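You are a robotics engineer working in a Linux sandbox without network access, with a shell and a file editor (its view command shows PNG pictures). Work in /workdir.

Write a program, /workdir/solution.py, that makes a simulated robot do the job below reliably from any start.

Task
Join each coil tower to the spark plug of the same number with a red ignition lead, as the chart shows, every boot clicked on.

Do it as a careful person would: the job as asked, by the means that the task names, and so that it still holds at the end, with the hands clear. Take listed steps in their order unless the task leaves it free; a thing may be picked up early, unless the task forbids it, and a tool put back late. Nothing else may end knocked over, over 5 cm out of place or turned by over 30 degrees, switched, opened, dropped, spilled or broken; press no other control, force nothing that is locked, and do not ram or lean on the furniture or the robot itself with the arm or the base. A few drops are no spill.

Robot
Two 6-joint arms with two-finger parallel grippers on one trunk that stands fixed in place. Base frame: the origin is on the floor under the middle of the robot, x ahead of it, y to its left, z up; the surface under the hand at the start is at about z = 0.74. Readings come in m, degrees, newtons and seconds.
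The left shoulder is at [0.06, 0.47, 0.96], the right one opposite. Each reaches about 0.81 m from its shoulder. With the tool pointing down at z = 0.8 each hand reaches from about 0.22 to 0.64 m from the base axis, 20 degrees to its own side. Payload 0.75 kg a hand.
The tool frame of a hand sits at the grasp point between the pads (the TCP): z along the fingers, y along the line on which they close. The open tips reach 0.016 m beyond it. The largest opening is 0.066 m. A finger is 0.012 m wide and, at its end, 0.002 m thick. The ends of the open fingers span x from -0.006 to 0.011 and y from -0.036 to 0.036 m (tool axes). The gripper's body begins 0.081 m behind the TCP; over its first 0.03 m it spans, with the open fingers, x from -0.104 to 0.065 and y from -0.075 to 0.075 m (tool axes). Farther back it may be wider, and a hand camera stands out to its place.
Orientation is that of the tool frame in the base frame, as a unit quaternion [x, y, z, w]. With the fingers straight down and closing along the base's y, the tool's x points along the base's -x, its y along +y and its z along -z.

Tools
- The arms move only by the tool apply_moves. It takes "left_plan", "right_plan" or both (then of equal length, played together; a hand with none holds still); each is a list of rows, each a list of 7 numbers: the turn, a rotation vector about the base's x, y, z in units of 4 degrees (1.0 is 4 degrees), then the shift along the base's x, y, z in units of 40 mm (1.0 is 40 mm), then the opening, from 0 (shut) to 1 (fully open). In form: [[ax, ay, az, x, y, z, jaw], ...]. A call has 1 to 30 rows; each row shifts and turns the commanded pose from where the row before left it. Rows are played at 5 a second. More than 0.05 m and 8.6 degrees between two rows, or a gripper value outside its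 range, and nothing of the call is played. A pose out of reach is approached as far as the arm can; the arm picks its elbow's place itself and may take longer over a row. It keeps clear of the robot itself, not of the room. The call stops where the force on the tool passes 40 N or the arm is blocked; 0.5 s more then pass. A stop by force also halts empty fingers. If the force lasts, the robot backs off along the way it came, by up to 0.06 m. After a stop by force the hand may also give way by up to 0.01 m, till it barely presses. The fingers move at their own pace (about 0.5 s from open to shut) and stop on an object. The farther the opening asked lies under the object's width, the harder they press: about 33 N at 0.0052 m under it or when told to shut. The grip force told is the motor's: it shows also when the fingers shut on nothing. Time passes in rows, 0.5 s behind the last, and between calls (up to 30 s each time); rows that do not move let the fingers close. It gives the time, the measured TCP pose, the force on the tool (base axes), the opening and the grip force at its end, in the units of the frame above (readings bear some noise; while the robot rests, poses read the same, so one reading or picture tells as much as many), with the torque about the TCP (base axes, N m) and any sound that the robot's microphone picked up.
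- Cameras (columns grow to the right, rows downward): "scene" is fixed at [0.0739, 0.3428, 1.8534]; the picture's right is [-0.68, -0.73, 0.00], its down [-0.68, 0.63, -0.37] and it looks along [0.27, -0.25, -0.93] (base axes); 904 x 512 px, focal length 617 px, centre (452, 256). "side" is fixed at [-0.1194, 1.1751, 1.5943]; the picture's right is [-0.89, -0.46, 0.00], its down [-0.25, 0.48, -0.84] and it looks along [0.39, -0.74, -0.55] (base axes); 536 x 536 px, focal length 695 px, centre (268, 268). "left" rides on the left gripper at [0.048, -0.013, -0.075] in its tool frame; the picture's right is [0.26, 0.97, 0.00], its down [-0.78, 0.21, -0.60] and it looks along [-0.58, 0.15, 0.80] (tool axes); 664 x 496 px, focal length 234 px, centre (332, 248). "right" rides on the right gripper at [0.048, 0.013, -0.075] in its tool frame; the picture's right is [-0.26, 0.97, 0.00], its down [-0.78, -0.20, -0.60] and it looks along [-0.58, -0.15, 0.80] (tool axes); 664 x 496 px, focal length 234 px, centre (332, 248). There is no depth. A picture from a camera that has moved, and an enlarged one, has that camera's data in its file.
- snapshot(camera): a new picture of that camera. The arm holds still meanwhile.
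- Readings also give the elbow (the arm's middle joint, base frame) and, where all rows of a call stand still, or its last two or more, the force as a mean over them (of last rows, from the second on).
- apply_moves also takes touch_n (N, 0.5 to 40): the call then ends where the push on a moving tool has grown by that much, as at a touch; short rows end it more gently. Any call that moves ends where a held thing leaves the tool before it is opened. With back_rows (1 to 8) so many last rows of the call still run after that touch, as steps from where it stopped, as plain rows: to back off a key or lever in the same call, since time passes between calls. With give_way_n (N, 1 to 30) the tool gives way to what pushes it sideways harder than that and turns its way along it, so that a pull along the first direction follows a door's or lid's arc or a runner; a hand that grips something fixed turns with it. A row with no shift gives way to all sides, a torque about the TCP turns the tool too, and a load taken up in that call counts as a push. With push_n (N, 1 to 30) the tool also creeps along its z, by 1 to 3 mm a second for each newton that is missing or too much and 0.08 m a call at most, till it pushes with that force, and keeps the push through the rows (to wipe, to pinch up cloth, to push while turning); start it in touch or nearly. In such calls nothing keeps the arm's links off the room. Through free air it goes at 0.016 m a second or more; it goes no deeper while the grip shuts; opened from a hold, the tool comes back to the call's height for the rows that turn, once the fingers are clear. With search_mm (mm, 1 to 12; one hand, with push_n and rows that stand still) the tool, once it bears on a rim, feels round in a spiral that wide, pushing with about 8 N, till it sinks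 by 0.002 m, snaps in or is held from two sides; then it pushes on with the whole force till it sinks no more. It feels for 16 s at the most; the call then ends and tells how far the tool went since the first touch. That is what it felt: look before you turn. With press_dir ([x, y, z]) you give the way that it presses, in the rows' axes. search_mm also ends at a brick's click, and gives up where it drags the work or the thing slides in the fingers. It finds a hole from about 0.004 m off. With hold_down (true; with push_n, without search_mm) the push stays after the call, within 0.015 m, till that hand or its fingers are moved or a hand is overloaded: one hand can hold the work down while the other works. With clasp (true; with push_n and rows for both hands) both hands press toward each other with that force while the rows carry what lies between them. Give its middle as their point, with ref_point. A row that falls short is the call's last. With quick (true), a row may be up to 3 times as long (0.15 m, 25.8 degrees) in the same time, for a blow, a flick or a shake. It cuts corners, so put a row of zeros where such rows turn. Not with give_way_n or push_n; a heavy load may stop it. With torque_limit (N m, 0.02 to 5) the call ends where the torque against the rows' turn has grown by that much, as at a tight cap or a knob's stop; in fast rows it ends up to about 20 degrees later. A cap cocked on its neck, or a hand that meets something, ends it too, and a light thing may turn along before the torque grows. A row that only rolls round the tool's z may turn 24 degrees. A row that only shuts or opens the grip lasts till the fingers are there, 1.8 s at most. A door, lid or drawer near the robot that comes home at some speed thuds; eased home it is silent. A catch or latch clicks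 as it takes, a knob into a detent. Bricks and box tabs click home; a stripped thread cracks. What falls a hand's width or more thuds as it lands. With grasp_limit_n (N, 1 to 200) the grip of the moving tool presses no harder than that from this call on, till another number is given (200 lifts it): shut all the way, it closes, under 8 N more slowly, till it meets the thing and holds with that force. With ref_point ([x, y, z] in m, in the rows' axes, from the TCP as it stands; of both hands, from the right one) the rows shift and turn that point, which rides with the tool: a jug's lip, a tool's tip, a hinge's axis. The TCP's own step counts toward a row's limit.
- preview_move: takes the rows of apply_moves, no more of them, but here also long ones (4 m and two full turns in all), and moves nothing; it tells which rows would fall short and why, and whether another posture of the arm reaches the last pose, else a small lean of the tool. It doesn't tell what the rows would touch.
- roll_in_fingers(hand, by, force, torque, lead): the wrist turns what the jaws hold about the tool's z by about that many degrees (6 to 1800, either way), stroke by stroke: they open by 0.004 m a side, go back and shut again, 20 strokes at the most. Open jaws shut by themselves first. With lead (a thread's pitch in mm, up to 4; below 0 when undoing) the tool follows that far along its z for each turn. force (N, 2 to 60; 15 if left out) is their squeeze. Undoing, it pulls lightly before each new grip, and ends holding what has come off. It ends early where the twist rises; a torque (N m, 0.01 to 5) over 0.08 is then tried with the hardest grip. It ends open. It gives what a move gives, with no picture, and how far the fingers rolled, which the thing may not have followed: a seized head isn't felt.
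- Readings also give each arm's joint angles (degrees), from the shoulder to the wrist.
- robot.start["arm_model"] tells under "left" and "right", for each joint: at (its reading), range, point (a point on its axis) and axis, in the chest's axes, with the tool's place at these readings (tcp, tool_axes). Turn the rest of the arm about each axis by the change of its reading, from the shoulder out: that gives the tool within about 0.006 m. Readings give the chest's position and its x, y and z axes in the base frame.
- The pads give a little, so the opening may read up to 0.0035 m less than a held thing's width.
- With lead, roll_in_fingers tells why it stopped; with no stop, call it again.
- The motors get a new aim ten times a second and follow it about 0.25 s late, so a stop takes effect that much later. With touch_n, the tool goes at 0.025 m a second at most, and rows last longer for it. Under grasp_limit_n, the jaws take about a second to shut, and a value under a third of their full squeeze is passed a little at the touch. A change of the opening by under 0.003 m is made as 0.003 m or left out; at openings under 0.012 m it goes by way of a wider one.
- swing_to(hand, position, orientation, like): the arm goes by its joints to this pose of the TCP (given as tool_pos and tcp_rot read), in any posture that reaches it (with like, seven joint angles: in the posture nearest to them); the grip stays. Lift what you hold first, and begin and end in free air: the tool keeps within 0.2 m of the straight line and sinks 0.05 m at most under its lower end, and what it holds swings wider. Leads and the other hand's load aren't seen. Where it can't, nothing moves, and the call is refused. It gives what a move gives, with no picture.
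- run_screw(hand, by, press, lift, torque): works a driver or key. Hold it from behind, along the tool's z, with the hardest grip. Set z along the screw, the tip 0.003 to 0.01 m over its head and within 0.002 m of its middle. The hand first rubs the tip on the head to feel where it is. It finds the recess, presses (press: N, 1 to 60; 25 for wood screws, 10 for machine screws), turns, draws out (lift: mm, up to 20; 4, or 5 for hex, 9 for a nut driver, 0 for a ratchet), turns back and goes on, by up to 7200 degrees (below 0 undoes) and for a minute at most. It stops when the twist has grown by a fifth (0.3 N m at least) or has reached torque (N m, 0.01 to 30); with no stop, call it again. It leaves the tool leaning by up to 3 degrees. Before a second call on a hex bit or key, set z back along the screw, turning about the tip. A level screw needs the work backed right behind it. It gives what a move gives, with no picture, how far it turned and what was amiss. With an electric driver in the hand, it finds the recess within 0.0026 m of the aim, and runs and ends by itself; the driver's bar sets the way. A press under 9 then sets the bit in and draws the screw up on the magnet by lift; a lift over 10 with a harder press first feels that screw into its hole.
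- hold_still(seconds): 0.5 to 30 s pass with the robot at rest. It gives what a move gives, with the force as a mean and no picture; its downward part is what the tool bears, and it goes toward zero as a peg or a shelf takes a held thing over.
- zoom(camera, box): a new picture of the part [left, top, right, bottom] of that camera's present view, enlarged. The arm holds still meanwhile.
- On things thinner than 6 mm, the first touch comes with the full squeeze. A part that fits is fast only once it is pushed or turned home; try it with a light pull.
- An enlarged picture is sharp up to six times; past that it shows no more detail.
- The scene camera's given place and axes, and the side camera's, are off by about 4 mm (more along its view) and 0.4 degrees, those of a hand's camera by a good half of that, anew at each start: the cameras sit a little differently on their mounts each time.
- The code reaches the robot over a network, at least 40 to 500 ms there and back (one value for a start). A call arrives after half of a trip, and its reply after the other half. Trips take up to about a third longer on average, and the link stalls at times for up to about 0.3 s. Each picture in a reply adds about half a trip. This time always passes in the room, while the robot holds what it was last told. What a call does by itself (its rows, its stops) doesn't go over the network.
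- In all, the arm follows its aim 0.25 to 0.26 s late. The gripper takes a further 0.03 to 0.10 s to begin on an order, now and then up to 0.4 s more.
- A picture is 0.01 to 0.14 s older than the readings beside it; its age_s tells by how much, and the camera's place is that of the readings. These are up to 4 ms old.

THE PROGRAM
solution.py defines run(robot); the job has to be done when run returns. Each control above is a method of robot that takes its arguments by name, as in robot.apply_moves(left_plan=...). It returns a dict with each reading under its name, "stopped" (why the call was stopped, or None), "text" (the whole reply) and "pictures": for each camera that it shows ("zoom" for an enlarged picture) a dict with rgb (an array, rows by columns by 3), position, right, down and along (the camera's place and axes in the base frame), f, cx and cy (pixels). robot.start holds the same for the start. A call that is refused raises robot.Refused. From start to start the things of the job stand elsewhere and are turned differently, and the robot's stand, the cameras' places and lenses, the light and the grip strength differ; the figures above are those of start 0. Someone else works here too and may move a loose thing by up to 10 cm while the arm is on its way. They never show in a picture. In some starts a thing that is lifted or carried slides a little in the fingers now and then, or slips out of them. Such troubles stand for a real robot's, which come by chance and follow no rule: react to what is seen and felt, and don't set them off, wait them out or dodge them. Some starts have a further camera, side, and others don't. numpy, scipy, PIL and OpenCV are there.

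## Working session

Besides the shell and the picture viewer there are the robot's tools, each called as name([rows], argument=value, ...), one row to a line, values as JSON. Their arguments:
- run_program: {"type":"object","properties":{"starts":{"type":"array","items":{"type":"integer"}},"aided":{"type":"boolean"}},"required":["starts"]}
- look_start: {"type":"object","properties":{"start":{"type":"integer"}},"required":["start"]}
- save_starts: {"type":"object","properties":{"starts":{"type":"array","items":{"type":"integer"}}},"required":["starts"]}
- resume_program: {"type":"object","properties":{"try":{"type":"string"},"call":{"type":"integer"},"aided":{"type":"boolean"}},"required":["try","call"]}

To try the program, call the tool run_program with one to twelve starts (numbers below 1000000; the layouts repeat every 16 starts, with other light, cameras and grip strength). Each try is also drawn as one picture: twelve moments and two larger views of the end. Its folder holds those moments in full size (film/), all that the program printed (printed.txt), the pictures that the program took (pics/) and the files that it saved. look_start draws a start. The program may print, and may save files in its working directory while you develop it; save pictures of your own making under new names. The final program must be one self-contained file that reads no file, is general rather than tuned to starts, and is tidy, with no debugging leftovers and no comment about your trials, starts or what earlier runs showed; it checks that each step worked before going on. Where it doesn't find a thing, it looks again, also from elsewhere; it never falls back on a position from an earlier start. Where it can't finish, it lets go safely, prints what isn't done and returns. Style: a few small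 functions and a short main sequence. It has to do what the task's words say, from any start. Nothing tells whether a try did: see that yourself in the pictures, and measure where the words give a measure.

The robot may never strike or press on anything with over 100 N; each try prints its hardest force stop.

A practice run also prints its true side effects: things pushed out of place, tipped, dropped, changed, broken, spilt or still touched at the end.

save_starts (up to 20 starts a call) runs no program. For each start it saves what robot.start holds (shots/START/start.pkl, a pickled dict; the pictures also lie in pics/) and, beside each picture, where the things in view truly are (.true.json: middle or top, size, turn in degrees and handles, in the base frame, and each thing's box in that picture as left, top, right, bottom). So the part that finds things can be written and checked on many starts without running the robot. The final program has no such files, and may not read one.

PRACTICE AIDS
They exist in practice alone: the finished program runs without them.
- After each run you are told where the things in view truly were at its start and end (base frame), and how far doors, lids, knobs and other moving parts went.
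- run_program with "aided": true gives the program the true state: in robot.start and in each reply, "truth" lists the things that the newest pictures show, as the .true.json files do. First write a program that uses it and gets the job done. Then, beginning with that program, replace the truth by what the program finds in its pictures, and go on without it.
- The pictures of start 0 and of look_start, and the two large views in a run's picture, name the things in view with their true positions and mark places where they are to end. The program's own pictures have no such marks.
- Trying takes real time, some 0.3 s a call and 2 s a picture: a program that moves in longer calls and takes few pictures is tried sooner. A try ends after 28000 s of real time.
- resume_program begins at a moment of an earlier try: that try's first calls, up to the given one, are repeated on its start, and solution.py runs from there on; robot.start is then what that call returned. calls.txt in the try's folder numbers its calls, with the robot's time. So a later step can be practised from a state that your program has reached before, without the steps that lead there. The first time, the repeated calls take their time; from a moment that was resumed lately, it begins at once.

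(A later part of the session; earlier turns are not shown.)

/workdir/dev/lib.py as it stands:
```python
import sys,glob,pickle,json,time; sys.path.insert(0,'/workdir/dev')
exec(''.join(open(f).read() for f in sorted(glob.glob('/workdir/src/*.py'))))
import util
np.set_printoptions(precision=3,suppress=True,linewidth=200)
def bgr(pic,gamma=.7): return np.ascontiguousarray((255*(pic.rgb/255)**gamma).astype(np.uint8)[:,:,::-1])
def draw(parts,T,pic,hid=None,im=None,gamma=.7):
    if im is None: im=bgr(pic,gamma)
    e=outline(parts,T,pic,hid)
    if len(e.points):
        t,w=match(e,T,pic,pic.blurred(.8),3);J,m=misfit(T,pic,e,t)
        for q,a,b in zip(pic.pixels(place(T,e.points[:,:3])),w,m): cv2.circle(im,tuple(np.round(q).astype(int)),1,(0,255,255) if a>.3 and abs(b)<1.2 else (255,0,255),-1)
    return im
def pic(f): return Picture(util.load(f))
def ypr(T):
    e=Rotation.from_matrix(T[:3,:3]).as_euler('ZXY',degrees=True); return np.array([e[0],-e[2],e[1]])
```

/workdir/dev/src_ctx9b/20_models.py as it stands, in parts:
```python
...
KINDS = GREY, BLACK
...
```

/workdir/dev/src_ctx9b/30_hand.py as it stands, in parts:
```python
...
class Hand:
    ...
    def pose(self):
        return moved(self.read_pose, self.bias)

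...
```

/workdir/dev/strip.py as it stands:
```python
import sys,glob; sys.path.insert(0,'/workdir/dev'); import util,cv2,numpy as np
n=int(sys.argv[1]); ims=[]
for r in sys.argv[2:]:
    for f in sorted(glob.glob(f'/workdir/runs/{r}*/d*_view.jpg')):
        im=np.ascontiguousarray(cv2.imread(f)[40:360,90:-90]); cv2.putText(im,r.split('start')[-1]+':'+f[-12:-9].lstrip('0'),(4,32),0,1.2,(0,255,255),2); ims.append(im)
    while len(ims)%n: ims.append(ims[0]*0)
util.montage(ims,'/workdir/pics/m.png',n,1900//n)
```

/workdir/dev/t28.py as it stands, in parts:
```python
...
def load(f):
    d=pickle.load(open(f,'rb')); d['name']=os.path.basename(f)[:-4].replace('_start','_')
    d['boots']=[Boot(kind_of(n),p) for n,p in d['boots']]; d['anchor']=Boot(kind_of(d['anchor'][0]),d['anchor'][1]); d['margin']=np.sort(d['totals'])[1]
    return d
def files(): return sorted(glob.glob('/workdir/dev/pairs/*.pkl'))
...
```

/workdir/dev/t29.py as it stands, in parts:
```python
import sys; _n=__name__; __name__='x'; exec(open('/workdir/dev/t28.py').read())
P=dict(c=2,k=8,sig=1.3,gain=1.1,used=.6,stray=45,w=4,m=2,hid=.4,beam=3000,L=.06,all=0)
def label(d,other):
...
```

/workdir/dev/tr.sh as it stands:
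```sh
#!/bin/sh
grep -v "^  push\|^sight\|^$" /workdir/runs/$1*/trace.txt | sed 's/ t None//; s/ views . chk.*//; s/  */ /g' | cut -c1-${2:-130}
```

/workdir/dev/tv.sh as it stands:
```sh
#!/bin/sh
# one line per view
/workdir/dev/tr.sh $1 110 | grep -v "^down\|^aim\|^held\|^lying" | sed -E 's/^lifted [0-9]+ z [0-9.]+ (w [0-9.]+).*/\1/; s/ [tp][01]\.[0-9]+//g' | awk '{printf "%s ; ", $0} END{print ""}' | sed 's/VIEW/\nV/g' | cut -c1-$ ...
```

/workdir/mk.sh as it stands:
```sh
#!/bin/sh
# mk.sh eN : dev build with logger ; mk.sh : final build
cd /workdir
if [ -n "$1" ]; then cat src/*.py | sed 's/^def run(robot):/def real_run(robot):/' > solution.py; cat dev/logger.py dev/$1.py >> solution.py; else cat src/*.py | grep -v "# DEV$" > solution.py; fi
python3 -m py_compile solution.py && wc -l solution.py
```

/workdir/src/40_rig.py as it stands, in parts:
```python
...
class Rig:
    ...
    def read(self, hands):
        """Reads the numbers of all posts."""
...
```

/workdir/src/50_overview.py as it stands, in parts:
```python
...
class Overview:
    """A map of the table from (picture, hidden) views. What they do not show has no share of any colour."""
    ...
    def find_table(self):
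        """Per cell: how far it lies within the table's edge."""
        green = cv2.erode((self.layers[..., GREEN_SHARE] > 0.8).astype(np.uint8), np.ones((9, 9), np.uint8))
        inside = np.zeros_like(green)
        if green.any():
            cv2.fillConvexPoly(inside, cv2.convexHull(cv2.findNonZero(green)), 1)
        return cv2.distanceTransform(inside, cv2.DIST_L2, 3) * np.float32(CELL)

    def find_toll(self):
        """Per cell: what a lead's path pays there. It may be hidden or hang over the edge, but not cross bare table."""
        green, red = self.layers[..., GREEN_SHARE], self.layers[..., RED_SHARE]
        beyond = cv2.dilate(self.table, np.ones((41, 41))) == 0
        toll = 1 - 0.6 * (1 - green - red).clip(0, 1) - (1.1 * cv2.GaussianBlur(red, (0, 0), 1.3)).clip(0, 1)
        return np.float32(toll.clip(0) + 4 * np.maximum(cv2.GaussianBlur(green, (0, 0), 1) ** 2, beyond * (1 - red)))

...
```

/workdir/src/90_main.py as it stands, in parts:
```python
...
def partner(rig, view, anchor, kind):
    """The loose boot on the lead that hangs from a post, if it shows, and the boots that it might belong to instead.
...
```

```bash
cd /workdir && cat > dev/t30.py <<'E'
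import sys; __name__='x'; exec(open('/workdir/dev/t29.py').read().replace('_n=__name__','_n=0'))
import types
out=[]
for f in files():
    d=load(f); v=Overview.__new__(Overview); v.layers,v.eye,v.boots=d['layers'].astype(np.float32),d['eye'],d['boots']; v.table=v.find_table(); v.toll=v.find_toll()
    a=d['anchor']; k=next(k for k in KINDS if k is not a.kind); other=[b for b in v.boots if b.kind is k]; t=label(d,other)
    if t is None: continue
    rig=types.SimpleNamespace(open_pairs=lambda:[0]*d['count'],resting={})
    b,r=partner(rig,v,types.SimpleNamespace(kind=a.kind,seated=a.pose),k)
    res='none' if b is None else ('ok' if b is other[t] else 'WRONG')+('?' if r else '')
    if res!='ok': print(d['name'],res,[x.pose[:2,3].round(2).tolist() for x in r],end='; ',flush=True)
E
export OMP_NUM_THREADS=1; python3 dev/t30.py > /tmp/a.txt 2>&1 & python3 dev/t26.py 034_start119:22:p1:0:2 034_start134:31:t3p3t4:0:2 034_start111:49:t3p3t2p2t4:0:1 034_start119:16::0:1 034_start134:25:t3p3:0:1; wait; cat /tmp/a.txt
```

```text
034_start119:22:p1:0:2 [('t', [0.42, 0.22]), ('t', [0.43, -0.25]), ('p', [0.57, -0.34]), ('t', [0.41, 0.17]), ('p', [0.43, 0.01]), ('p', [0.4, -0.3]), ('t', [0.55, -0.28]), ('t', [0.51, 0.18])]
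   ANEW    r plug 2 c 0.0  [0.43 0.01] [-8. 22.  0.] LAY [ 0.42 -0.48] -45   2s
   ANEW    r plug 2 c 0.0  [0.43 0.01] [-8. 22.  0.] LAY [ 0.42 -0.48] -45   2s
034_start134:31:t3p3t4:0:2 [('t', [0.5, -0.41]), ('t', [0.36, 0.34]), ('p', [0.52, -0.47]), ('p', [0.39, 0.32]), ('p', [0.38, -0.04])]
   ANEW    l tower 1 c 0.0  [0.36 0.34] [38. 22.  0.] LAY [0.44 0.41] 15   2s
   ANEW    l tower 1 c 0.0  [0.36 0.34] [38. 22.  0.] LAY [0.44 0.41] 15   2s
034_start111:49:t3p3t2p2t4:0:1 [('p', [0.39, -0.06]), ('t', [0.44, 0.36]), ('p', [0.46, 0.34]), ('t', [0.52, 0.01]), ('t', [0.56, -0.23]), ('t', [0.52, 0.13])]
   ANEW    l tower 1 c 0.6  [0.44 0.36] [67. 22.  0.] LAY [0.47 0.42] 15   1s
034_start119:16::0:1 [('t', [0.43, -0.25]), ('p', [0.57, -0.34]), ('t', [0.59, 0.31]), ('p', [0.55, 0.25]), ('t', [0.55, -0.28]), ('p', [0.4, -0.3]), ('t', [0.47, 0.38]), ('p', [0.47, 0.32]), ('p', [0.48, 0.18])]
   l plug 4 c 1.1  [0.55 0.25] [-30.  22.   0.] LAY [ 0.42 -0.04] -30   3s
034_start134:25:t3p3:0:1 [('t', [0.5, -0.41]), ('t', [0.47, 0.19]), ('p', [0.52, -0.47]), ('p', [0.49, 0.34]), ('p', [0.44, 0.15]), ('t', [0.48, 0.39])]
   l plug 4 c 1.1  [0.44 0.15] [-30.  22.   0.] LAY [ 0.44 -0.03] -15   2s
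032_95_032 WRONG? [[0.43, 0.39]]; 032_95_035 WRONG? [[0.42, 0.38]]; 032_95_038 WRONG? [[0.43, 0.38]]; 032_95_041 WRONG? [[0.4, 0.33]]; 032_95_044 WRONG? [[0.4, 0.33]]; 032_95_047 WRONG? [[0.39, 0.29]]; 032_97_019 ok? [[0.41, -0.31]]; 033_118_032 ok? [[0.37, 0.34]]; 033_118_035 ok? [[0.37, 0.34]]; 033_118_038 ok? [[0.36, 0.34]]; 033_118_041 ok? [[0.36, 0.34]]; 033_119_025 WRONG? [[0.45, 0.01]]; 033_119_028 ok? [[0.46, 0.01]]; 033_119_031 ok? [[0.45, 0.01]]; 033_119_034 ok? [[0.46, 0.01]]; 033_119_037 ok? [[0.45, 0.01]]; 033_119_039 ok? [[0.45, 0.01]]; 033_119_045 ok? [[0.41, -0.28]]; 033_119_073 ok? [[0.38, -0.23]]; 033_119_076 ok? [[0.38, -0.23]]; 033_119_079 ok? [[0.38, -0.23]]; 033_119_082 ok? [[0.38, -0.23]]; 033_119_085 ok? [[0.38, -0.23]]; 033_119_088 ok? [[0.38, -0.23]]; 034_111_050 ok? [[0.44, 0.36]]; 034_119_023 ok? [[0.43, 0.01]]; 034_134_032 ok? [[0.36, 0.34]]; 034_134_035 ok? [[0.36, 0.34]]; 034_134_038 ok? [[0.36, 0.34]]; 034_134_041 ok? [[0.36, 0.34]]; 034_135_025 ok? [[0.4, -0.31]]; 
```

```bash
cd /workdir && cp -r src dev/src_ctx10a && ./mk.sh full && df -h . | tail -1 && rm -rf runs/034*/pics
```

```text
1492 solution.py
/dev/vda        252G  3.9G   78G   5% /
```

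run_program(starts=[119,127,143,150,151,155,159,166,167,183])

```text
start 119: the program ran to its end; ended at 723 s after 487 calls; force stops 1, the hardest at 40 N; side effects: none; picture: runs/036_start119/film.png
truly, at the start (base frame, m): red ignition lead middle [0.308, 0.353, 0.744]; grey coil boot middle [0.459, 0.372, 0.75], turned -95.0 degrees; black plug boot middle [0.446, 0.309, 0.749], turned -95.0 degrees; red ignition lead middle [0.433, 0.355, 0.749]; grey coil boot middle [0.574, 0.306, 0.75], turned -123.0 degrees; black plug boot middle [0.532, 0.257, 0.749], turned -123.0 degrees; red ignition lead middle [0.275, -0.19, 0.744]; grey coil boot middle [0.417, -0.244, 0.75], turned -123.0 degrees; black plug boot middle [0.375, -0.293, 0.749], turned -123.0 degrees; red ignition lead middle [0.404, -0.368, 0.744]; grey coil boot middle [0.536, -0.294, 0.75], turned -72.0 degrees; black plug boot middle [0.548, -0.357, 0.749], turned -72.0 degrees
truly, at the end (base frame, m): red ignition lead middle [0.32, 0.007, 0.762]; grey coil boot middle [0.457, 0.095, 0.79], turned -90.0 degrees; black plug boot middle [0.46, -0.065, 0.79], turned -91.0 degrees; red ignition lead middle [0.355, -0.007, 0.782]; grey coil boot middle [0.457, 0.015, 0.79], turned -89.0 degrees; black plug boot middle [0.46, -0.11, 0.79], turned -92.0 degrees; red ignition lead middle [0.341, -0.033, 0.771]; grey coil boot middle [0.457, 0.135, 0.79], turned -89.0 degrees; black plug boot middle [0.46, -0.199, 0.79], turned -92.0 degrees; red ignition lead middle [0.322, -0.049, 0.769]; grey coil boot middle [0.457, 0.054, 0.79], turned -88.0 degrees; black plug boot middle [0.46, -0.155, 0.79], turned -91.0 degrees
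views 12 snaps 8 | STOP 112 stopped in row 2 (left hand): the force on the tool | HOIST plug 2 | All four leads are clicked on.
snap at 38 20 26 24 26 22 32 22 | held by tail 0

start 127: the program ran to its end; ended at 856 s after 566 calls; force stops 0; side effects: none; picture: runs/036_start127/film.png
truly, at the start (base frame, m): red ignition lead middle [0.353, 0.311, 0.75]; grey coil boot middle [0.454, 0.409, 0.751], turned 144.0 degrees; black plug boot middle [0.473, 0.383, 0.749], turned 116.0 degrees; red ignition lead middle [0.349, 0.254, 0.746]; grey coil boot middle [0.462, 0.16, 0.75], turned -142.0 degrees; black plug boot middle [0.409, 0.117, 0.749], turned -144.0 degrees; red ignition lead middle [0.34, -0.178, 0.744]; grey coil boot middle [0.486, -0.136, 0.75], turned -86.0 degrees; black plug boot middle [0.483, -0.201, 0.749], turned -86.0 degrees; red ignition lead middle [0.345, -0.467, 0.744]; grey coil boot middle [0.453, -0.361, 0.75], turned -57.0 degrees; black plug boot middle [0.481, -0.419, 0.749], turned -57.0 degrees
truly, at the end (base frame, m): red ignition lead middle [0.383, 0.018, 0.786]; grey coil boot middle [0.507, 0.095, 0.79], turned 90.0 degrees; black plug boot middle [0.51, -0.064, 0.79], turned 88.0 degrees; red ignition lead middle [0.392, -0.033, 0.765]; grey coil boot middle [0.507, 0.135, 0.79], turned -89.0 degrees; black plug boot middle [0.51, -0.2, 0.79], turned -92.0 degrees; red ignition lead middle [0.372, -0.045, 0.766]; grey coil boot middle [0.507, 0.055, 0.79], turned -88.0 degrees; black plug boot middle [0.51, -0.155, 0.79], turned -91.0 degrees; red ignition lead middle [0.384, -0.035, 0.782]; grey coil boot middle [0.507, 0.014, 0.79], turned -88.0 degrees; black plug boot middle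 [0.51, -0.11, 0.79], turned -91.0 degrees
views 14 snaps 9 | the left hand falls short | HOIST tower 1 | TAKE_OFF tower 4 | All four leads are clicked on.
snap at 28 26 18 26 16 26 16 24 24 | held by tail 0

start 143: the program ran to its end; ended at 901 s after 558 calls; force stops 0; side effects: none; picture: runs/036_start143/film.png
truly, at the start (base frame, m): red ignition lead middle [0.353, 0.311, 0.75]; grey coil boot middle [0.454, 0.409, 0.751], turned 144.0 degrees; black plug boot middle [0.473, 0.383, 0.749], turned 116.0 degrees; red ignition lead middle [0.349, 0.254, 0.746]; grey coil boot middle [0.462, 0.16, 0.75], turned -142.0 degrees; black plug boot middle [0.409, 0.117, 0.749], turned -144.0 degrees; red ignition lead middle [0.34, -0.178, 0.744]; grey coil boot middle [0.486, -0.136, 0.75], turned -86.0 degrees; black plug boot middle [0.483, -0.201, 0.749], turned -86.0 degrees; red ignition lead middle [0.345, -0.467, 0.744]; grey coil boot middle [0.453, -0.361, 0.75], turned -57.0 degrees; black plug boot middle [0.481, -0.419, 0.749], turned -57.0 degrees
truly, at the end (base frame, m): red ignition lead middle [0.396, -0.03, 0.792]; grey coil boot middle [0.507, 0.135, 0.79], turned -90.0 degrees; black plug boot middle [0.51, -0.2, 0.79], turned 89.0 degrees; red ignition lead middle [0.369, 0.011, 0.768]; grey coil boot middle [0.507, 0.095, 0.79], turned -90.0 degrees; black plug boot middle [0.51, -0.065, 0.79], turned -91.0 degrees; red ignition lead middle [0.373, -0.055, 0.765]; grey coil boot middle [0.507, 0.054, 0.79], turned -87.0 degrees; black plug boot middle [0.51, -0.155, 0.79], turned -91.0 degrees; red ignition lead middle [0.367, -0.047, 0.767]; grey coil boot middle [0.507, 0.015, 0.789], turned -90.0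 degrees; black plug boot middle [0.51, -0.11, 0.79], turned -90.0 degrees
views 14 snaps 9 | HOIST tower 1 | TAKE_OFF tower 4 | All four leads are clicked on.
snap at 18 28 14 18 26 34 18 28 24 | held by tail 0

start 150: the program ran to its end; ended at 779 s after 511 calls; force stops 0; side effects: none; picture: runs/036_start150/film.png
truly, at the start (base frame, m): red ignition lead middle [0.325, 0.327, 0.746]; grey coil boot middle [0.464, 0.382, 0.75], turned -80.0 degrees; black plug boot middle [0.469, 0.325, 0.75], turned -78.0 degrees; red ignition lead middle [0.321, 0.257, 0.746]; grey coil boot middle [0.458, 0.196, 0.75], turned -125.0 degrees; black plug boot middle [0.421, 0.155, 0.749], turned -123.0 degrees; red ignition lead middle [0.335, -0.278, 0.744]; grey coil boot middle [0.485, -0.263, 0.75], turned -96.0 degrees; black plug boot middle [0.471, -0.326, 0.749], turned -96.0 degrees; red ignition lead middle [0.349, -0.5, 0.744]; grey coil boot middle [0.482, -0.426, 0.75], turned -72.0 degrees; black plug boot middle [0.493, -0.489, 0.749], turned -72.0 degrees
truly, at the end (base frame, m): red ignition lead middle [0.319, 0.026, 0.768]; grey coil boot middle [0.457, 0.095, 0.79], turned -90.0 degrees; black plug boot middle [0.46, -0.065, 0.79], turned -90.0 degrees; red ignition lead middle [0.342, -0.032, 0.769]; grey coil boot middle [0.457, 0.135, 0.79], turned -88.0 degrees; black plug boot middle [0.46, -0.199, 0.79], turned -92.0 degrees; red ignition lead middle [0.323, -0.049, 0.762]; grey coil boot middle [0.457, 0.055, 0.79], turned -88.0 degrees; black plug boot middle [0.46, -0.155, 0.79], turned -91.0 degrees; red ignition lead middle [0.33, -0.03, 0.782]; grey coil boot middle [0.457, 0.015, 0.79], turned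 -88.0 degrees; black plug boot middle [0.46, -0.11, 0.79], turned -91.0 degrees
views 13 snaps 7 | HOIST tower 1 | STOP 461 stopped in row 2 (right hand): the arm was blocked; | STOP 505 stopped in row 2 (right hand): the arm was blocked; | All four leads are clicked on.
snap at 30 24 16 24 24 28 26 | held by tail 0

start 151: the program ran to its end; ended at 763 s after 514 calls; force stops 0; side effects: none; picture: runs/036_start151/film.png
truly, at the start (base frame, m): red ignition lead middle [0.308, 0.354, 0.744]; grey coil boot middle [0.458, 0.372, 0.75], turned -95.0 degrees; black plug boot middle [0.445, 0.309, 0.749], turned -95.0 degrees; red ignition lead middle [0.433, 0.355, 0.749]; grey coil boot middle [0.574, 0.307, 0.75], turned -123.0 degrees; black plug boot middle [0.532, 0.257, 0.749], turned -123.0 degrees; red ignition lead middle [0.276, -0.189, 0.744]; grey coil boot middle [0.417, -0.244, 0.75], turned -123.0 degrees; black plug boot middle [0.376, -0.293, 0.749], turned -123.0 degrees; red ignition lead middle [0.404, -0.368, 0.744]; grey coil boot middle [0.536, -0.294, 0.75], turned -72.0 degrees; black plug boot middle [0.548, -0.357, 0.749], turned -72.0 degrees
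truly, at the end (base frame, m): red ignition lead middle [0.345, -0.035, 0.774]; grey coil boot middle [0.457, 0.135, 0.79], turned -89.0 degrees; black plug boot middle [0.46, -0.199, 0.79], turned -92.0 degrees; red ignition lead middle [0.32, 0.007, 0.765]; grey coil boot middle [0.457, 0.095, 0.79], turned -90.0 degrees; black plug boot middle [0.46, -0.065, 0.79], turned -91.0 degrees; red ignition lead middle [0.322, -0.055, 0.771]; grey coil boot middle [0.457, 0.055, 0.79], turned -89.0 degrees; black plug boot middle [0.46, -0.155, 0.79], turned -91.0 degrees; red ignition lead middle [0.316, -0.054, 0.773]; grey coil boot middle [0.457, 0.015, 0.79], turned -90.0 degrees; black plug boot middle [0.46, -0.11, 0.79], turned -90.0 degrees
views 14 snaps 8 | the boot does not lie right in the fingers | the grasp failed | All four leads are clicked on.
snap at 26 22 16 32 26 20 26 20 | held by tail 0

start 155: the program ran to its end; ended at 631 s after 418 calls; force stops 0; side effects: none; picture: runs/036_start155/film.png
truly, at the start (base frame, m): red ignition lead middle [0.426, 0.422, 0.744]; grey coil boot middle [0.577, 0.43, 0.75], turned -99.0 degrees; black plug boot middle [0.559, 0.368, 0.749], turned -99.0 degrees; red ignition lead middle [0.32, 0.297, 0.744]; grey coil boot middle [0.466, 0.257, 0.75], turned -117.0 degrees; black plug boot middle [0.43, 0.204, 0.749], turned -117.0 degrees; red ignition lead middle [0.321, -0.361, 0.748]; grey coil boot middle [0.416, -0.248, 0.751], turned -49.0 degrees; black plug boot middle [0.43, -0.271, 0.75], turned -40.0 degrees; red ignition lead middle [0.421, -0.333, 0.744]; grey coil boot middle [0.564, -0.278, 0.75], turned -81.0 degrees; black plug boot middle [0.562, -0.345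, 0.749], turned -78.0 degrees
truly, at the end (base frame, m): red ignition lead middle [0.391, -0.004, 0.783]; grey coil boot middle [0.507, 0.095, 0.79], turned -89.0 degrees; black plug boot middle [0.51, -0.064, 0.79], turned -92.0 degrees; red ignition lead middle [0.391, -0.036, 0.77]; grey coil boot middle [0.507, 0.134, 0.79], turned -89.0 degrees; black plug boot middle [0.51, -0.199, 0.79], turned -92.0 degrees; red ignition lead middle [0.373, -0.051, 0.762]; grey coil boot middle [0.507, 0.055, 0.79], turned -88.0 degrees; black plug boot middle [0.51, -0.155, 0.79], turned -91.0 degrees; red ignition lead middle [0.369, -0.063, 0.767]; grey coil boot middle [0.507, 0.015, 0.79], turned -89.0 degrees; black plug boot middle [0.51, -0.11, 0.79], turned -90.0 degrees
views 10 snaps 8 | All four leads are clicked on.
snap at 30 26 20 30 28 16 18 28 | held by tail 0

start 159: the program ran to its end; ended at 1255 s after 733 calls; force stops 0; side effects: none; picture: runs/036_start159/film.png
truly, at the start (base frame, m): red ignition lead middle [0.353, 0.311, 0.75]; grey coil boot middle [0.454, 0.409, 0.751], turned 144.0 degrees; black plug boot middle [0.473, 0.383, 0.749], turned 116.0 degrees; red ignition lead middle [0.349, 0.254, 0.746]; grey coil boot middle [0.462, 0.16, 0.75], turned -142.0 degrees; black plug boot middle [0.409, 0.117, 0.749], turned -144.0 degrees; red ignition lead middle [0.34, -0.178, 0.744]; grey coil boot middle [0.486, -0.136, 0.75], turned -86.0 degrees; black plug boot middle [0.483, -0.201, 0.749], turned -86.0 degrees; red ignition lead middle [0.345, -0.467, 0.744]; grey coil boot middle [0.453, -0.361, 0.75], turned -57.0 degrees; black plug boot middle [0.481, -0.419, 0.749], turned -57.0 degrees
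truly, at the end (base frame, m): red ignition lead middle [0.375, 0.006, 0.787]; grey coil boot middle [0.507, 0.095, 0.789], turned -123.0 degrees; black plug boot middle [0.51, -0.065, 0.79], turned 89.0 degrees; red ignition lead middle [0.395, -0.032, 0.782]; grey coil boot middle [0.507, 0.135, 0.79], turned -79.0 degrees; black plug boot middle [0.51, -0.199, 0.79], turned -92.0 degrees; red ignition lead middle [0.373, -0.045, 0.763]; grey coil boot middle [0.507, 0.054, 0.79], turned -87.0 degrees; black plug boot middle [0.51, -0.155, 0.79], turned -91.0 degrees; red ignition lead middle [0.372, -0.018, 0.778]; grey coil boot middle [0.507, 0.015, 0.79], turned -89.0 degrees; black plug boot middle [0.51, -0.11, 0.79], turned -91.0 degrees
views 18 snaps 10 | HOIST tower 1 | TAKE_OFF tower 4 | TAKE_OFF tower 1 | STOP 701 stopped in row 2 (left hand): the arm was blocked;  | PRESS_ON tower 1 | All four leads are clicked on.
snap at 22 26 20 26 26 28 16 24 24 26 | held by tail 1

start 166: the program ran to its end; ended at 598 s after 415 calls; force stops 0; side effects: none; picture: runs/036_start166/film.png
truly, at the start (base frame, m): red ignition lead middle [0.325, 0.327, 0.746]; grey coil boot middle [0.464, 0.382, 0.75], turned -80.0 degrees; black plug boot middle [0.469, 0.325, 0.75], turned -78.0 degrees; red ignition lead middle [0.321, 0.257, 0.746]; grey coil boot middle [0.458, 0.196, 0.75], turned -125.0 degrees; black plug boot middle [0.421, 0.155, 0.749], turned -123.0 degrees; red ignition lead middle [0.335, -0.278, 0.744]; grey coil boot middle [0.485, -0.263, 0.75], turned -96.0 degrees; black plug boot middle [0.471, -0.326, 0.749], turned -96.0 degrees; red ignition lead middle [0.349, -0.5, 0.744]; grey coil boot middle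 [0.481, -0.426, 0.75], turned -72.0 degrees; black plug boot middle [0.493, -0.489, 0.749], turned -72.0 degrees; ignition lead chart middle [0.753, -0.074, 0.873], turned -81.0 degrees
truly, at the end (base frame, m): red ignition lead middle [0.319, 0.014, 0.775]; grey coil boot middle [0.457, 0.095, 0.79], turned 76.0 degrees; black plug boot middle [0.46, -0.065, 0.79], turned -92.0 degrees; red ignition lead middle [0.345, -0.02, 0.782]; grey coil boot middle [0.457, 0.134, 0.79], turned -87.0 degrees; black plug boot middle [0.46, -0.199, 0.79], turned -92.0 degrees; red ignition lead middle [0.322, -0.052, 0.765]; grey coil boot middle [0.457, 0.054, 0.79], turned -88.0 degrees; black plug boot middle [0.46, -0.155, 0.79], turned -91.0 degrees; red ignition lead middle [0.329, -0.04, 0.794]; grey coil boot middle [0.457, 0.014, 0.79], turned -86.0 degrees; black plug boot middle [0.46, -0.11, 0.79], turned -91.0 degrees
views 10 snaps 8 | All four leads are clicked on.
snap at 18 26 16 30 16 28 26 18 | held by tail 0

start 167: the program ran to its end; ended at 660 s after 500 calls; force stops 0; side effects: none; picture: runs/036_start167/film.png
truly, at the start (base frame, m): red ignition lead middle [0.308, 0.353, 0.744]; grey coil boot middle [0.459, 0.372, 0.75], turned -95.0 degrees; black plug boot middle [0.446, 0.309, 0.749], turned -95.0 degrees; red ignition lead middle [0.433, 0.355, 0.749]; grey coil boot middle [0.574, 0.306, 0.75], turned -123.0 degrees; black plug boot middle [0.532, 0.257, 0.749], turned -123.0 degrees; red ignition lead middle [0.275, -0.19, 0.744]; grey coil boot middle [0.417, -0.244, 0.75], turned -123.0 degrees; black plug boot middle [0.375, -0.293, 0.749], turned -123.0 degrees; red ignition lead middle [0.404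, -0.368, 0.744]; grey coil boot middle [0.536, -0.294, 0.75], turned -72.0 degrees; black plug boot middle [0.548, -0.357, 0.749], turned -72.0 degrees
truly, at the end (base frame, m): red ignition lead middle [0.319, 0.007, 0.765]; grey coil boot middle [0.457, 0.095, 0.79], turned -89.0 degrees; black plug boot middle [0.46, -0.065, 0.79], turned -91.0 degrees; red ignition lead middle [0.34, -0.035, 0.77]; grey coil boot middle [0.457, 0.134, 0.79], turned -89.0 degrees; black plug boot middle [0.46, -0.199, 0.79], turned -92.0 degrees; red ignition lead middle [0.322, -0.051, 0.77]; grey coil boot middle [0.457, 0.055, 0.79], turned -90.0 degrees; black plug boot middle [0.46, -0.155, 0.79], turned -91.0 degrees; red ignition lead middle [0.316, -0.052, 0.773]; grey coil boot middle [0.457, 0.015, 0.79], turned -90.0 degrees; black plug boot middle [0.46, -0.11, 0.79], turned -90.0 degrees
views 12 snaps 8 | HOIST plug 2 | the grasp failed | PRESS_ON plug 4 | All four leads are clicked on.
snap at 32 18 22 28 26 20 24 24 | held by tail 1

start 183: the program ran to its end; ended at 657 s after 486 calls; force stops 0; side effects: none; picture: runs/036_start183/film.png
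truly, at the start (base frame, m): red ignition lead middle [0.308, 0.353, 0.744]; grey coil boot middle [0.459, 0.372, 0.75], turned -95.0 degrees; black plug boot middle [0.446, 0.309, 0.749], turned -95.0 degrees; red ignition lead middle [0.433, 0.355, 0.749]; grey coil boot middle [0.574, 0.306, 0.75], turned -123.0 degrees; black plug boot middle [0.532, 0.257, 0.749], turned -123.0 degrees; red ignition lead middle [0.275, -0.19, 0.744]; grey coil boot middle [0.417, -0.244, 0.75], turned -123.0 degrees; black plug boot middle [0.375, -0.293, 0.749], turned -123.0 degrees; red ignition lead middle [0.404, -0.368, 0.744]; grey coil boot middle [0.536, -0.294, 0.75], turned -72.0 degrees; black plug boot middle [0.548, -0.357, 0.749], turned -72.0 degrees
truly, at the end (base frame, m): red ignition lead middle [0.319, 0.011, 0.766]; grey coil boot middle [0.457, 0.095, 0.79], turned -90.0 degrees; black plug boot middle [0.46, -0.065, 0.79], turned -90.0 degrees; red ignition lead middle [0.341, -0.038, 0.765]; grey coil boot middle [0.457, 0.134, 0.79], turned -88.0 degrees; black plug boot middle [0.46, -0.199, 0.79], turned -92.0 degrees; red ignition lead middle [0.327, -0.06, 0.769]; grey coil boot middle [0.457, 0.055, 0.79], turned -89.0 degrees; black plug boot middle [0.46, -0.155, 0.79], turned -91.0 degrees; red ignition lead middle [0.318, -0.065, 0.771]; grey coil boot middle [0.457, 0.015, 0.79], turned -90.0 degrees; black plug boot middle [0.46, -0.11, 0.79], turned -90.0 degrees
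views 13 snaps 7 | the grasp failed | STOP 480 stopped in row 2 (left hand): the arm was blocked;  | All four leads are clicked on.
snap at 30 14 22 26 24 18 24 | held by tail 0
```

```bash
cd /workdir && diff -r src dev/src_ctx10a && ls runs | tail -12 | tr '\n' ' '; dev/tv.sh 036_start159 220 | sed -E 's/ call [0-9]+ t [0-9.]+//; s/ views [0-9]+ chk[-+0-9. ]*//' ; python3 dev/strip.py 6 036_start159
```

```text
034_start135 034_start139 036_start119 036_start127 036_start143 036_start150 036_start151 036_start155 036_start159 036_start166 036_start167 036_start183 
V 14 call 42 ; partner leads -4.0:#2[-0.32 -0.37] -1.8:#3[-0.11 -0.17] -2.9:#4[0.17 0.12] -4.0:#1[0.46 0.42] ; grasp r tower 3 c 0.2 [ 0.51 -0.14] [-0. 22. 0.] SEAT ; w 0.0186 ; 
V 18 call 83 ; partner 19 [118.2 18.2 197.1 131.2] totals [129. 0. 206.6 141.8 116.8] len 0.51 ; grasp r plug 3 c 0.0 [ 0.49 -0.18] [-38. 22. 0.] SEAT ; w 0.0112 ; 
V 23 call 125 ; partner leads 1.1:#4[0.17 0.12] -0.0:#2[-0.32 -0.37] -4.0:#1[0.46 0.42] ; grasp l plug 4 c 1.1 [0.43 0.09] [-52. 22. 0.] LAY [ 0.45 -0.06] -30.0 ; w 0.0112 ; 
V 25 call 148 ; partner leads 1.1:#4[ 0.16 -0.04] -2.0:#2[-0.32 -0.37] -4.0:#1[0.43 0.4 ] ; grasp l tower 4 c 2.6 back 0.02 [0.53 0.13] [-8. 22. 0.] LAY [0.44 0.11] -0.0 ; w 0.0054 ; 
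V 26 call 170 ; partner leads -2.1:#2[-0.32 -0.37] -3.8:#1[0.4 0.36] 0.1:#4[ 0.13 -0. ] ; grasp l tower 4 c 0.1 [0.45 0.1 ] [-15. 30. 0.] SEAT ; w 0.0186 ; 
V 30 call 210 ; partner 31 [ 19.3 28.3 177.3] totals [ 0. 5.9 183.8 112.6] len 0.51 ; HOIST tower 1 ; grasp l tower 1 c 0.0 [0.42 0.37] [52. 22. 0.] LAY [0.47 0.41] 15.0 ; w 0.0186 ; 
V 33 call 252 ; partner 34 [ 59.6 189.8] totals [ 43.3 174.7 0. ] len 0.564 ; TAKE_OFF tower 4 ; grasp l tower 4 c 0.0 [0.53 0.13] [-0. 22. -0.] LAY [0.5 0.38] 45.0 ; 
V 35 call 291 ; partner leads -4.1:#1[0.45 0.57] -0.0:#2[-0.32 -0.37] -1.2:#4[0.41 0.47] ; grasp r tower 2 c 0.0 [ 0.47 -0.36] [30. 22. 0.] SEAT ; w 0.0186 ; 
V 39 call 335 ; partner 40 [210.4 16.8 180.1] totals [224.1 0. 190.2 118.2] len 0.51 ; grasp r plug 2 c 0.0 [ 0.41 -0.25] [-52. 22. 0.] SEAT ; w 0.0112 ; 
V 44 call 377 ; partner leads -4.1:#1[0.45 0.57] -1.2:#4[0.41 0.47] ; grasp l plug 4 c 1.2 [0.41 0.43] [82. 22. 0.] LAY [ 0.45 -0.07] -30.0 ; w 0.0112 ; 
V 46 call 402 ; partner leads -4.1:#1[0.45 0.57] 0.1:#4[-0.1 -0.07] ; grasp r plug 4 c 0.0 [ 0.42 -0.11] [-52. 22. 0.] SEAT ; w 0.0112 ; 
V 50 call 450 ; partner 51 [ 22.1 154.9] totals [ 0. 161.5 112.9] len 0.504 ; grasp r tower 4 c 1.6 [ 0.29 -0.35] [60. -0. 0.] LAY [0.37 0.06] 30.0 ; w 0.0198 ; 
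V 53 call 479 ; partner 54 [ 24.4 174. ] totals [ 0. 178.4 110.6] len 0.492 ; grasp r tower 4 c 1.5 [0.27 0.01] [142. 22. 0.] LAY [0.44 0.09] 15.0 ; w 0.0179 ; 
V 56 call 503 ; partner 57 [ 18.6 148.8] totals [ 0. 158.9 116.4] len 0.474 ; grasp l tower 4 c 0.4 [0.39 0.06] [ 90. 10. -10.] SEAT ; w 0.0189 ; 
V 61 call 540 ; partner leads -0.1:#1[0.45 0.57] ; grasp l tower 1 c 0.0 [0.47 0.42] [38. 22. 0.] SEAT ; w 0.0186 ; 
V 65 call 583 ; partner 66 [] totals [0.] len 0 ; TAKE_OFF tower 1 ; grasp l tower 1 c 0.0 [0.53 0.09] [-0. 22. -0.] LAY [0.47 0.41] 45.0 ; 
V 67 call 624 ; partner leads -0.1:#1[0.45 0.53] ; grasp l plug 1 c 0.4 [0.39 0.49] [52. 30. 0.] SEAT ; w 0.0112 ; 
V 71 call 667 ; partner 72 [38.6] totals [ 0. 96.4] len 0.408 ; grasp l tower 1 c 0.0 [0.39 0.09] [52. 22. 0.] SEAT ; w 0.0195 ; STOP 701 stopped in row 2 (left hand): the arm was blocked; the commanded pose is now the m
```

View /workdir/pics/m.png

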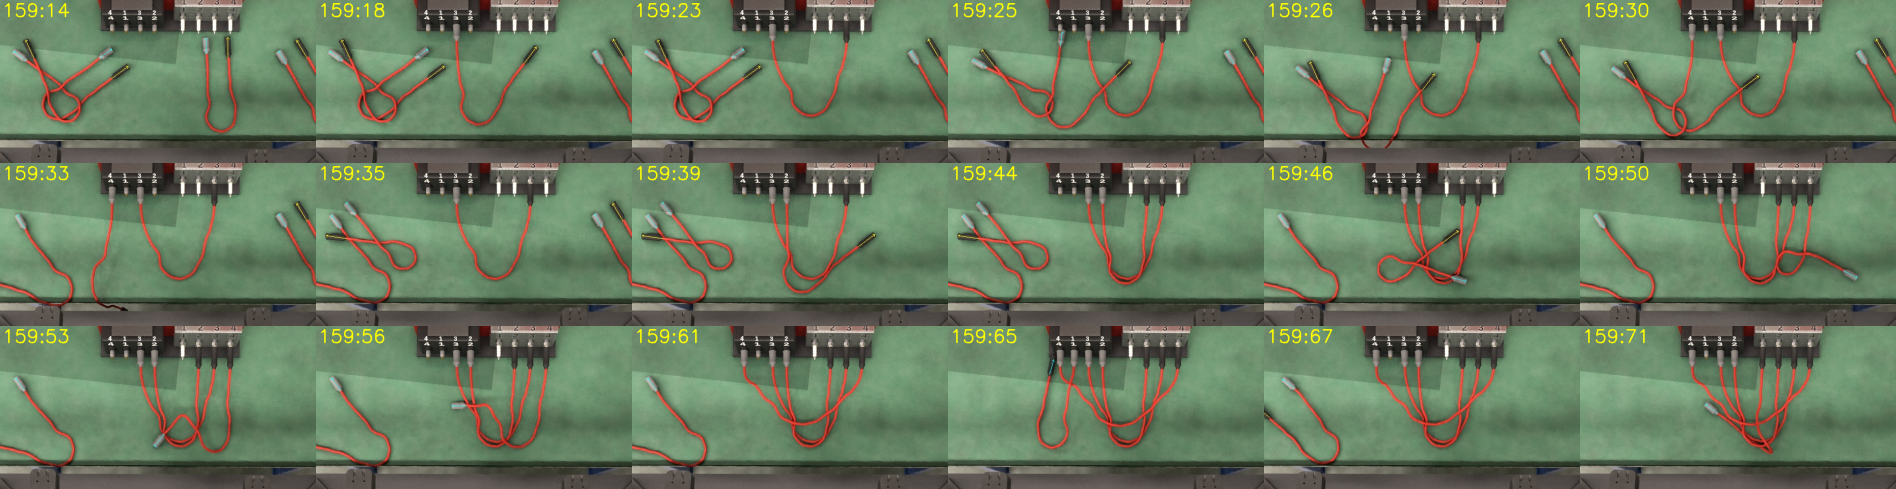

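```bash
cd /workdir && ./mk.sh && (python3 -m pyflakes solution.py 2>&1 | head -3); grep -n "note(\|DEV\|open(\|imwrite\|pickle\|truth\|print(" solution.py; awk 'length>130{n++} END{print n" lines over 130"}' solution.py; python3 - <<'E'
import ast,collections,re
src=open('solution.py').read(); t=ast.parse(src)
loads=collections.Counter([n.id for n in ast.walk(t) if isinstance(n,ast.Name) and isinstance(n.ctx,ast.Load)]+[n.attr for n in ast.walk(t) if isinstance(n,ast.Attribute) and isinstance(n.ctx,ast.Load)])
for n in ast.walk(t):
    if isinstance(n,(ast.FunctionDef,ast.ClassDef)) and not loads[n.name] and not n.name.startswith('__'): print('unused def',n.name)
    if isinstance(n,ast.Attribute) and isinstance(n.ctx,ast.Store) and not loads[n.attr]: print('unused attr',n.attr)
    if isinstance(n,(ast.Import,ast.ImportFrom)):
        for a in n.names:
            if not loads[a.asname or a.name]: print('unused import',a.name)
    if isinstance(n,ast.FunctionDef):
        st={x.id for x in ast.walk(n) if isinstance(x,ast.Name) and isinstance(x.ctx,ast.Store)}|{a.arg for a in n.args.args}
        ld={x.id for x in ast.walk(n) if isinstance(x,ast.Name) and isinstance(x.ctx,ast.Load)}
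        if st-ld-{'_','self'}: print('unused local',n.name,st-ld-{'_','self'})
for n in t.body:
    if isinstance(n,ast.Assign):
        for x in ast.walk(n):
            if isinstance(x,ast.Name) and isinstance(x.ctx,ast.Store) and not loads[x.id]: print('unused global',x.id)
for m in re.finditer(r'namedtuple\("(\w+)", "([\w ]+)"',src):
    print(m[1],[f for f in m[2].split() if '.'+f not in src])
print(max((n.end_lineno-n.lineno+1,n.name) for n in ast.walk(t) if isinstance(n,ast.FunctionDef)))
E
cat src/00_head.py; sed -n '76,$p' src/10_vision.py
```

```text
1371 solution.py
python3.13: No module named pyflakes
365:    """One hand. Its readings lie off the truth by offsets of the joints, which are learnt from views of the rig."""
1370:            print(trouble)
1371:    print("Not done: no boot is clicked onto " + ", ".join(missing) if missing else "All four leads are clicked on.")
6 lines over 130
unused local best_grasp {'cost'}
unused def run
Part []
Edges ['names']
Fit ['spread']
Kind []
Boot []
Errand []
Grasp []
(35, 'choose_place')
"""Joins each coil tower to the spark plug of the same number with an ignition lead."""
from collections import deque, namedtuple
from contextlib import suppress
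from itertools import permutations, product

import cv2
import numpy as np
from numpy.linalg import inv, norm
from scipy.optimize import linear_sum_assignment
from scipy.spatial.transform import Rotation

MM = 0.001
EDGE_NOISE = 2.0


# A part is a convex solid or a flat polygon. Its cue lists the changes of colour that may be
# met on leaving it; a part without a cue only hides others. Later parts hide earlier ones.
Part = namedtuple("Part", "points cue name flat", defaults=[False])
Edges = namedtuple("Edges", "points normals cues names")
Fit = namedtuple("Fit", "pose share spread")

LIGHTER, GREENER, YELLOWER = np.array([[1 / 3, 1 / 3, 1 / 3], [-1.5, 2, -0.5], [0.5, 0.5, -1]])
BRIGHT, DARK, RED, BRASS = ([cue] * 4 for cue in (-LIGHTER, LIGHTER, GREENER / 2, -YELLOWER))
NEUTRAL = [GREENER, -GREENER / 2, LIGHTER / 2, -LIGHTER / 2]
DULL = [GREENER, -GREENER / 2, LIGHTER / 2, LIGHTER / 2]


def outline(parts, pose, picture, hidden=None, spacing=4):
    """The visible points of the parts' outlines, with their outward normals in the picture."""
    owner = np.full(picture.size[::-1], -1, np.int16)
    ranks, found = {}, []
    for part in parts:
        world = place(pose, part.points[:, :3])
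        corners = picture.pixels(world)
        if picture.local(world)[:, 2].min() < 0.004 or (corners.max(0) < 0).any() or (corners.min(0) > picture.size).any():
            continue
        ring = np.arange(len(corners)) if part.flat else cv2.convexHull(corners.astype(np.float32), returnPoints=False)[:, 0]
        if cv2.contourArea(corners[ring].astype(np.float32), True) < 0:
            ring = ring[::-1]
        rank = ranks.setdefault(part.name, len(ranks))
        cv2.fillPoly(owner, [np.round(corners[ring] * 4).astype(np.int32)], rank, shift=2)
        if part.cue is not None:
            sides = corners[np.roll(ring, -1)] - corners[ring]
            ends = np.r_[0, np.cumsum(norm(sides, axis=1))]
            along = np.arange(spacing / 2, ends[-1], spacing)
            side = np.searchsorted(ends, along) - 1
            share = ((along - ends[side]) / np.diff(ends)[side])[:, None]
            points = part.points[ring[side]] * (1 - share) + part.points[np.roll(ring, -1)[side]] * share
            found.append((points, unit(sides[side])[:, ::-1] * [1, -1], np.tile(part.cue, (len(side), 1, 1)), np.full(len(side), rank)))
    if not found:
        return Edges(np.zeros((0, 3)), np.zeros((0, 2)), np.zeros((0, 4, 3)), np.array([], str))
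    if hidden is not None:
        owner[hidden] = len(ranks)
    points, normals, cues, rank = map(np.concatenate, zip(*found))
    pixels = picture.pixels(place(pose, points[:, :3]))
    inner, outer = (owner[tuple(np.clip(np.round(pixels + k * normals), 0, picture.size - 1).astype(int).T[::-1])] for k in (-1, 2))
    seen = picture.holds(pixels, 4) & (inner <= rank) & (outer < rank)
    return Edges(points[seen], normals[seen], cues[seen].astype(np.float32), np.array(list(ranks))[rank[seen]])


def cover(parts, pose, picture, margin=0):
    """The pixels that convex parts take up."""
    mask = np.zeros(picture.size[::-1], np.uint8)
    for part in parts:
        corners = np.clip(picture.pixels(place(pose, part.points[:, :3])), -3e4, 3e4)
        cv2.fillConvexPoly(mask, cv2.convexHull(np.round(corners).astype(np.int32)), 1)
    return cv2.dilate(mask, np.ones((2 * margin + 1,) * 2, np.uint8)) > 0


def contrast(inside, outside, cues):
    """How strongly the colour changes from inside to outside in a way that the cues allow."""
    change = ((outside - inside) @ cues.transpose(0, 2, 1)).max(-1)
    return change / ((inside + outside).mean(-1, keepdims=True).mean(1) / 2 + 25)


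def search(parts, poses, picture, hidden=None, blur=2.0, count=250):
    """Of poses that lie close together, the one whose outline suits the picture best, and its score."""
    edges = outline(parts, poses[len(poses) // 2], picture)
    if len(edges.points) < 10:
        return poses[len(poses) // 2], 0.0
    pick = slice(None, None, 1 + len(edges.points) // count)
    points, step, cues = edges.points[pick], edges.normals[pick, None] * blur, edges.cues[pick]
    image, scores = picture.blurred(blur / 2), []
    shown = np.ones(image.shape[:2], np.float32) if hidden is None else np.float32(~hidden)
    for batch in np.array_split(poses, 1 + len(poses) // 2000):
        pixels = picture.pixels((batch[:, :3, :3] @ points.T + batch[:, :3, 3:]).transpose(2, 0, 1))
        inside, outside = sample(image, pixels - step), sample(image, pixels + step)
        change = ((outside - inside) @ cues.transpose(0, 2, 1)).max(-1) / ((inside + outside).mean(-1) / 2 + 25)
        seen = sample(shown, pixels) * picture.holds(pixels)
        scores.append((np.tanh(change / 0.3) * seen).mean(0) / np.maximum(seen.mean(0), 0.7))
    scores = np.concatenate(scores)
    return poses[scores.argmax()], scores.max()


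def pose_grid(pose, shifts, step, turns=(0,), axis=(0, 0, 1)):
    """Poses round a given one: shifted along up to three base vectors and turned about its origin."""
    offsets = np.zeros((1, 3))
    for shift in np.asarray(shifts, float):
        count = int(round(norm(shift) / step))
        offsets = (offsets[:, None] + np.linspace(-1, 1, 2 * count + 1)[:, None] * shift).reshape(-1, 3)
    poses = np.array([frame(pose[:3, 3], turn(np.radians(angle) * np.asarray(axis)) @ pose[:3, :3]) for angle in turns])
    poses = np.repeat(poses, len(offsets), 0)
    poses[:, :3, 3] += np.tile(offsets, (len(turns), 1))
    return poses


def swings(picture, most):
    """Turns of the room about a camera, by up to so many degrees about each of its axes."""
    angles = np.arange(-most, most + 0.1, 0.75)
    turns = np.tile(np.eye(4), (len(angles) ** 2 * len(angles[::2]), 1, 1))
    turns[:, :3, :3] = Rotation.from_rotvec(list(product(angles, angles, angles[::2])), degrees=True).as_matrix()
    return picture.pose @ turns @ inv(picture.pose)


def match(edges, pose, picture, image, reach):
    """For each outline point: the pixel of the picture's edge near it, and that edge's weight."""
    pixels = picture.pixels(place(pose, edges.points[:, :3]))
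    offsets = np.arange(-reach - 2, reach + 2.1, 0.5)
    line = pixels[:, None] + offsets[:, None] * edges.normals[:, None]
    across = edges.normals[:, None, ::-1] * [1, -1]
    colours = sum(sample(image, line + k * across) for k in (-1.5, 0, 1.5)) / 3
    strength = contrast(colours[:, :-6], colours[:, 6:], edges.cues)
    before, middle, after = strength[:, :-2], strength[:, 1:-1], strength[:, 2:]
    offsets = offsets[4:-4]
    merit = np.where((middle > before) & (middle >= after), middle, 0) * np.exp(-0.7 * (offsets / reach) ** 2)
    best = np.arange(len(pixels)), merit.argmax(1)
    bend = np.minimum(before[best] - 2 * middle[best] + after[best], -1e-6)
    offset = offsets[best[1]] + 0.25 * np.clip((before[best] - after[best]) / bend, -1, 1)
    return pixels + offset[:, None] * edges.normals, np.clip((merit[best] - 0.04) / 0.16, 0, 1)


def refine(parts, start, views, sigma, prior=None, reaches=(8, 5, 3, 3)):
    """Fits a pose to the edges in (picture, hidden) views. sigma: how far it may differ from the
    prior, as shifts (m) along and turns (degrees) about its own axes."""
    pose, prior = start, start if prior is None else prior
    firmness = np.diag(1 / np.r_[sigma[:3], np.radians(sigma[3:])] ** 2)
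    images = [picture.blurred(0.8) for picture, _ in views]
    for reach in reaches:
        sets = []
        for (picture, hidden), image in zip(views, images):
            edges = outline(parts, pose, picture, hidden)
            if len(edges.points):
                sets.append((picture, edges, *match(edges, pose, picture, image, reach)))
        if not sets:
            return Fit(start, 0.0, inv(firmness))
        for scale in reach * np.array([1, 0.6, 0.4, 0.3]):
            slope, miss, weight = map(np.concatenate, zip(*[(*misfit(pose, *s[:3]), s[3]) for s in sets]))
            weight = weight / (1 + (miss / scale) ** 2) ** 2
            certainty = slope.T * (weight / EDGE_NOISE ** 2)
            back = inv(pose) @ prior
            spread = inv(certainty @ slope + firmness)
            step = spread @ (certainty @ miss + firmness @ np.r_[back[:3, 3], turn_of(back[:3, :3])])
            pose = pose @ frame(step[:3], turn(step[3:]))
    return Fit(pose, weight.mean(), spread)


def misfit(pose, picture, edges, targets):
    """How the outline points move along their normals as the pose changes, and how far they have to."""
    points = edges.points[:, :3]
    world = place(pose, points)
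    local = picture.local(world)
    slope = np.c_[edges.normals, -(edges.normals * local[:, :2]).sum(1) / local[:, 2]] * picture.f / local[:, 2:]
    slope = slope @ picture.pose[:3, :3].T @ pose[:3, :3]
    return np.c_[slope, np.cross(points, slope)], ((targets - picture.pixels(world)) * edges.normals).sum(1)
```

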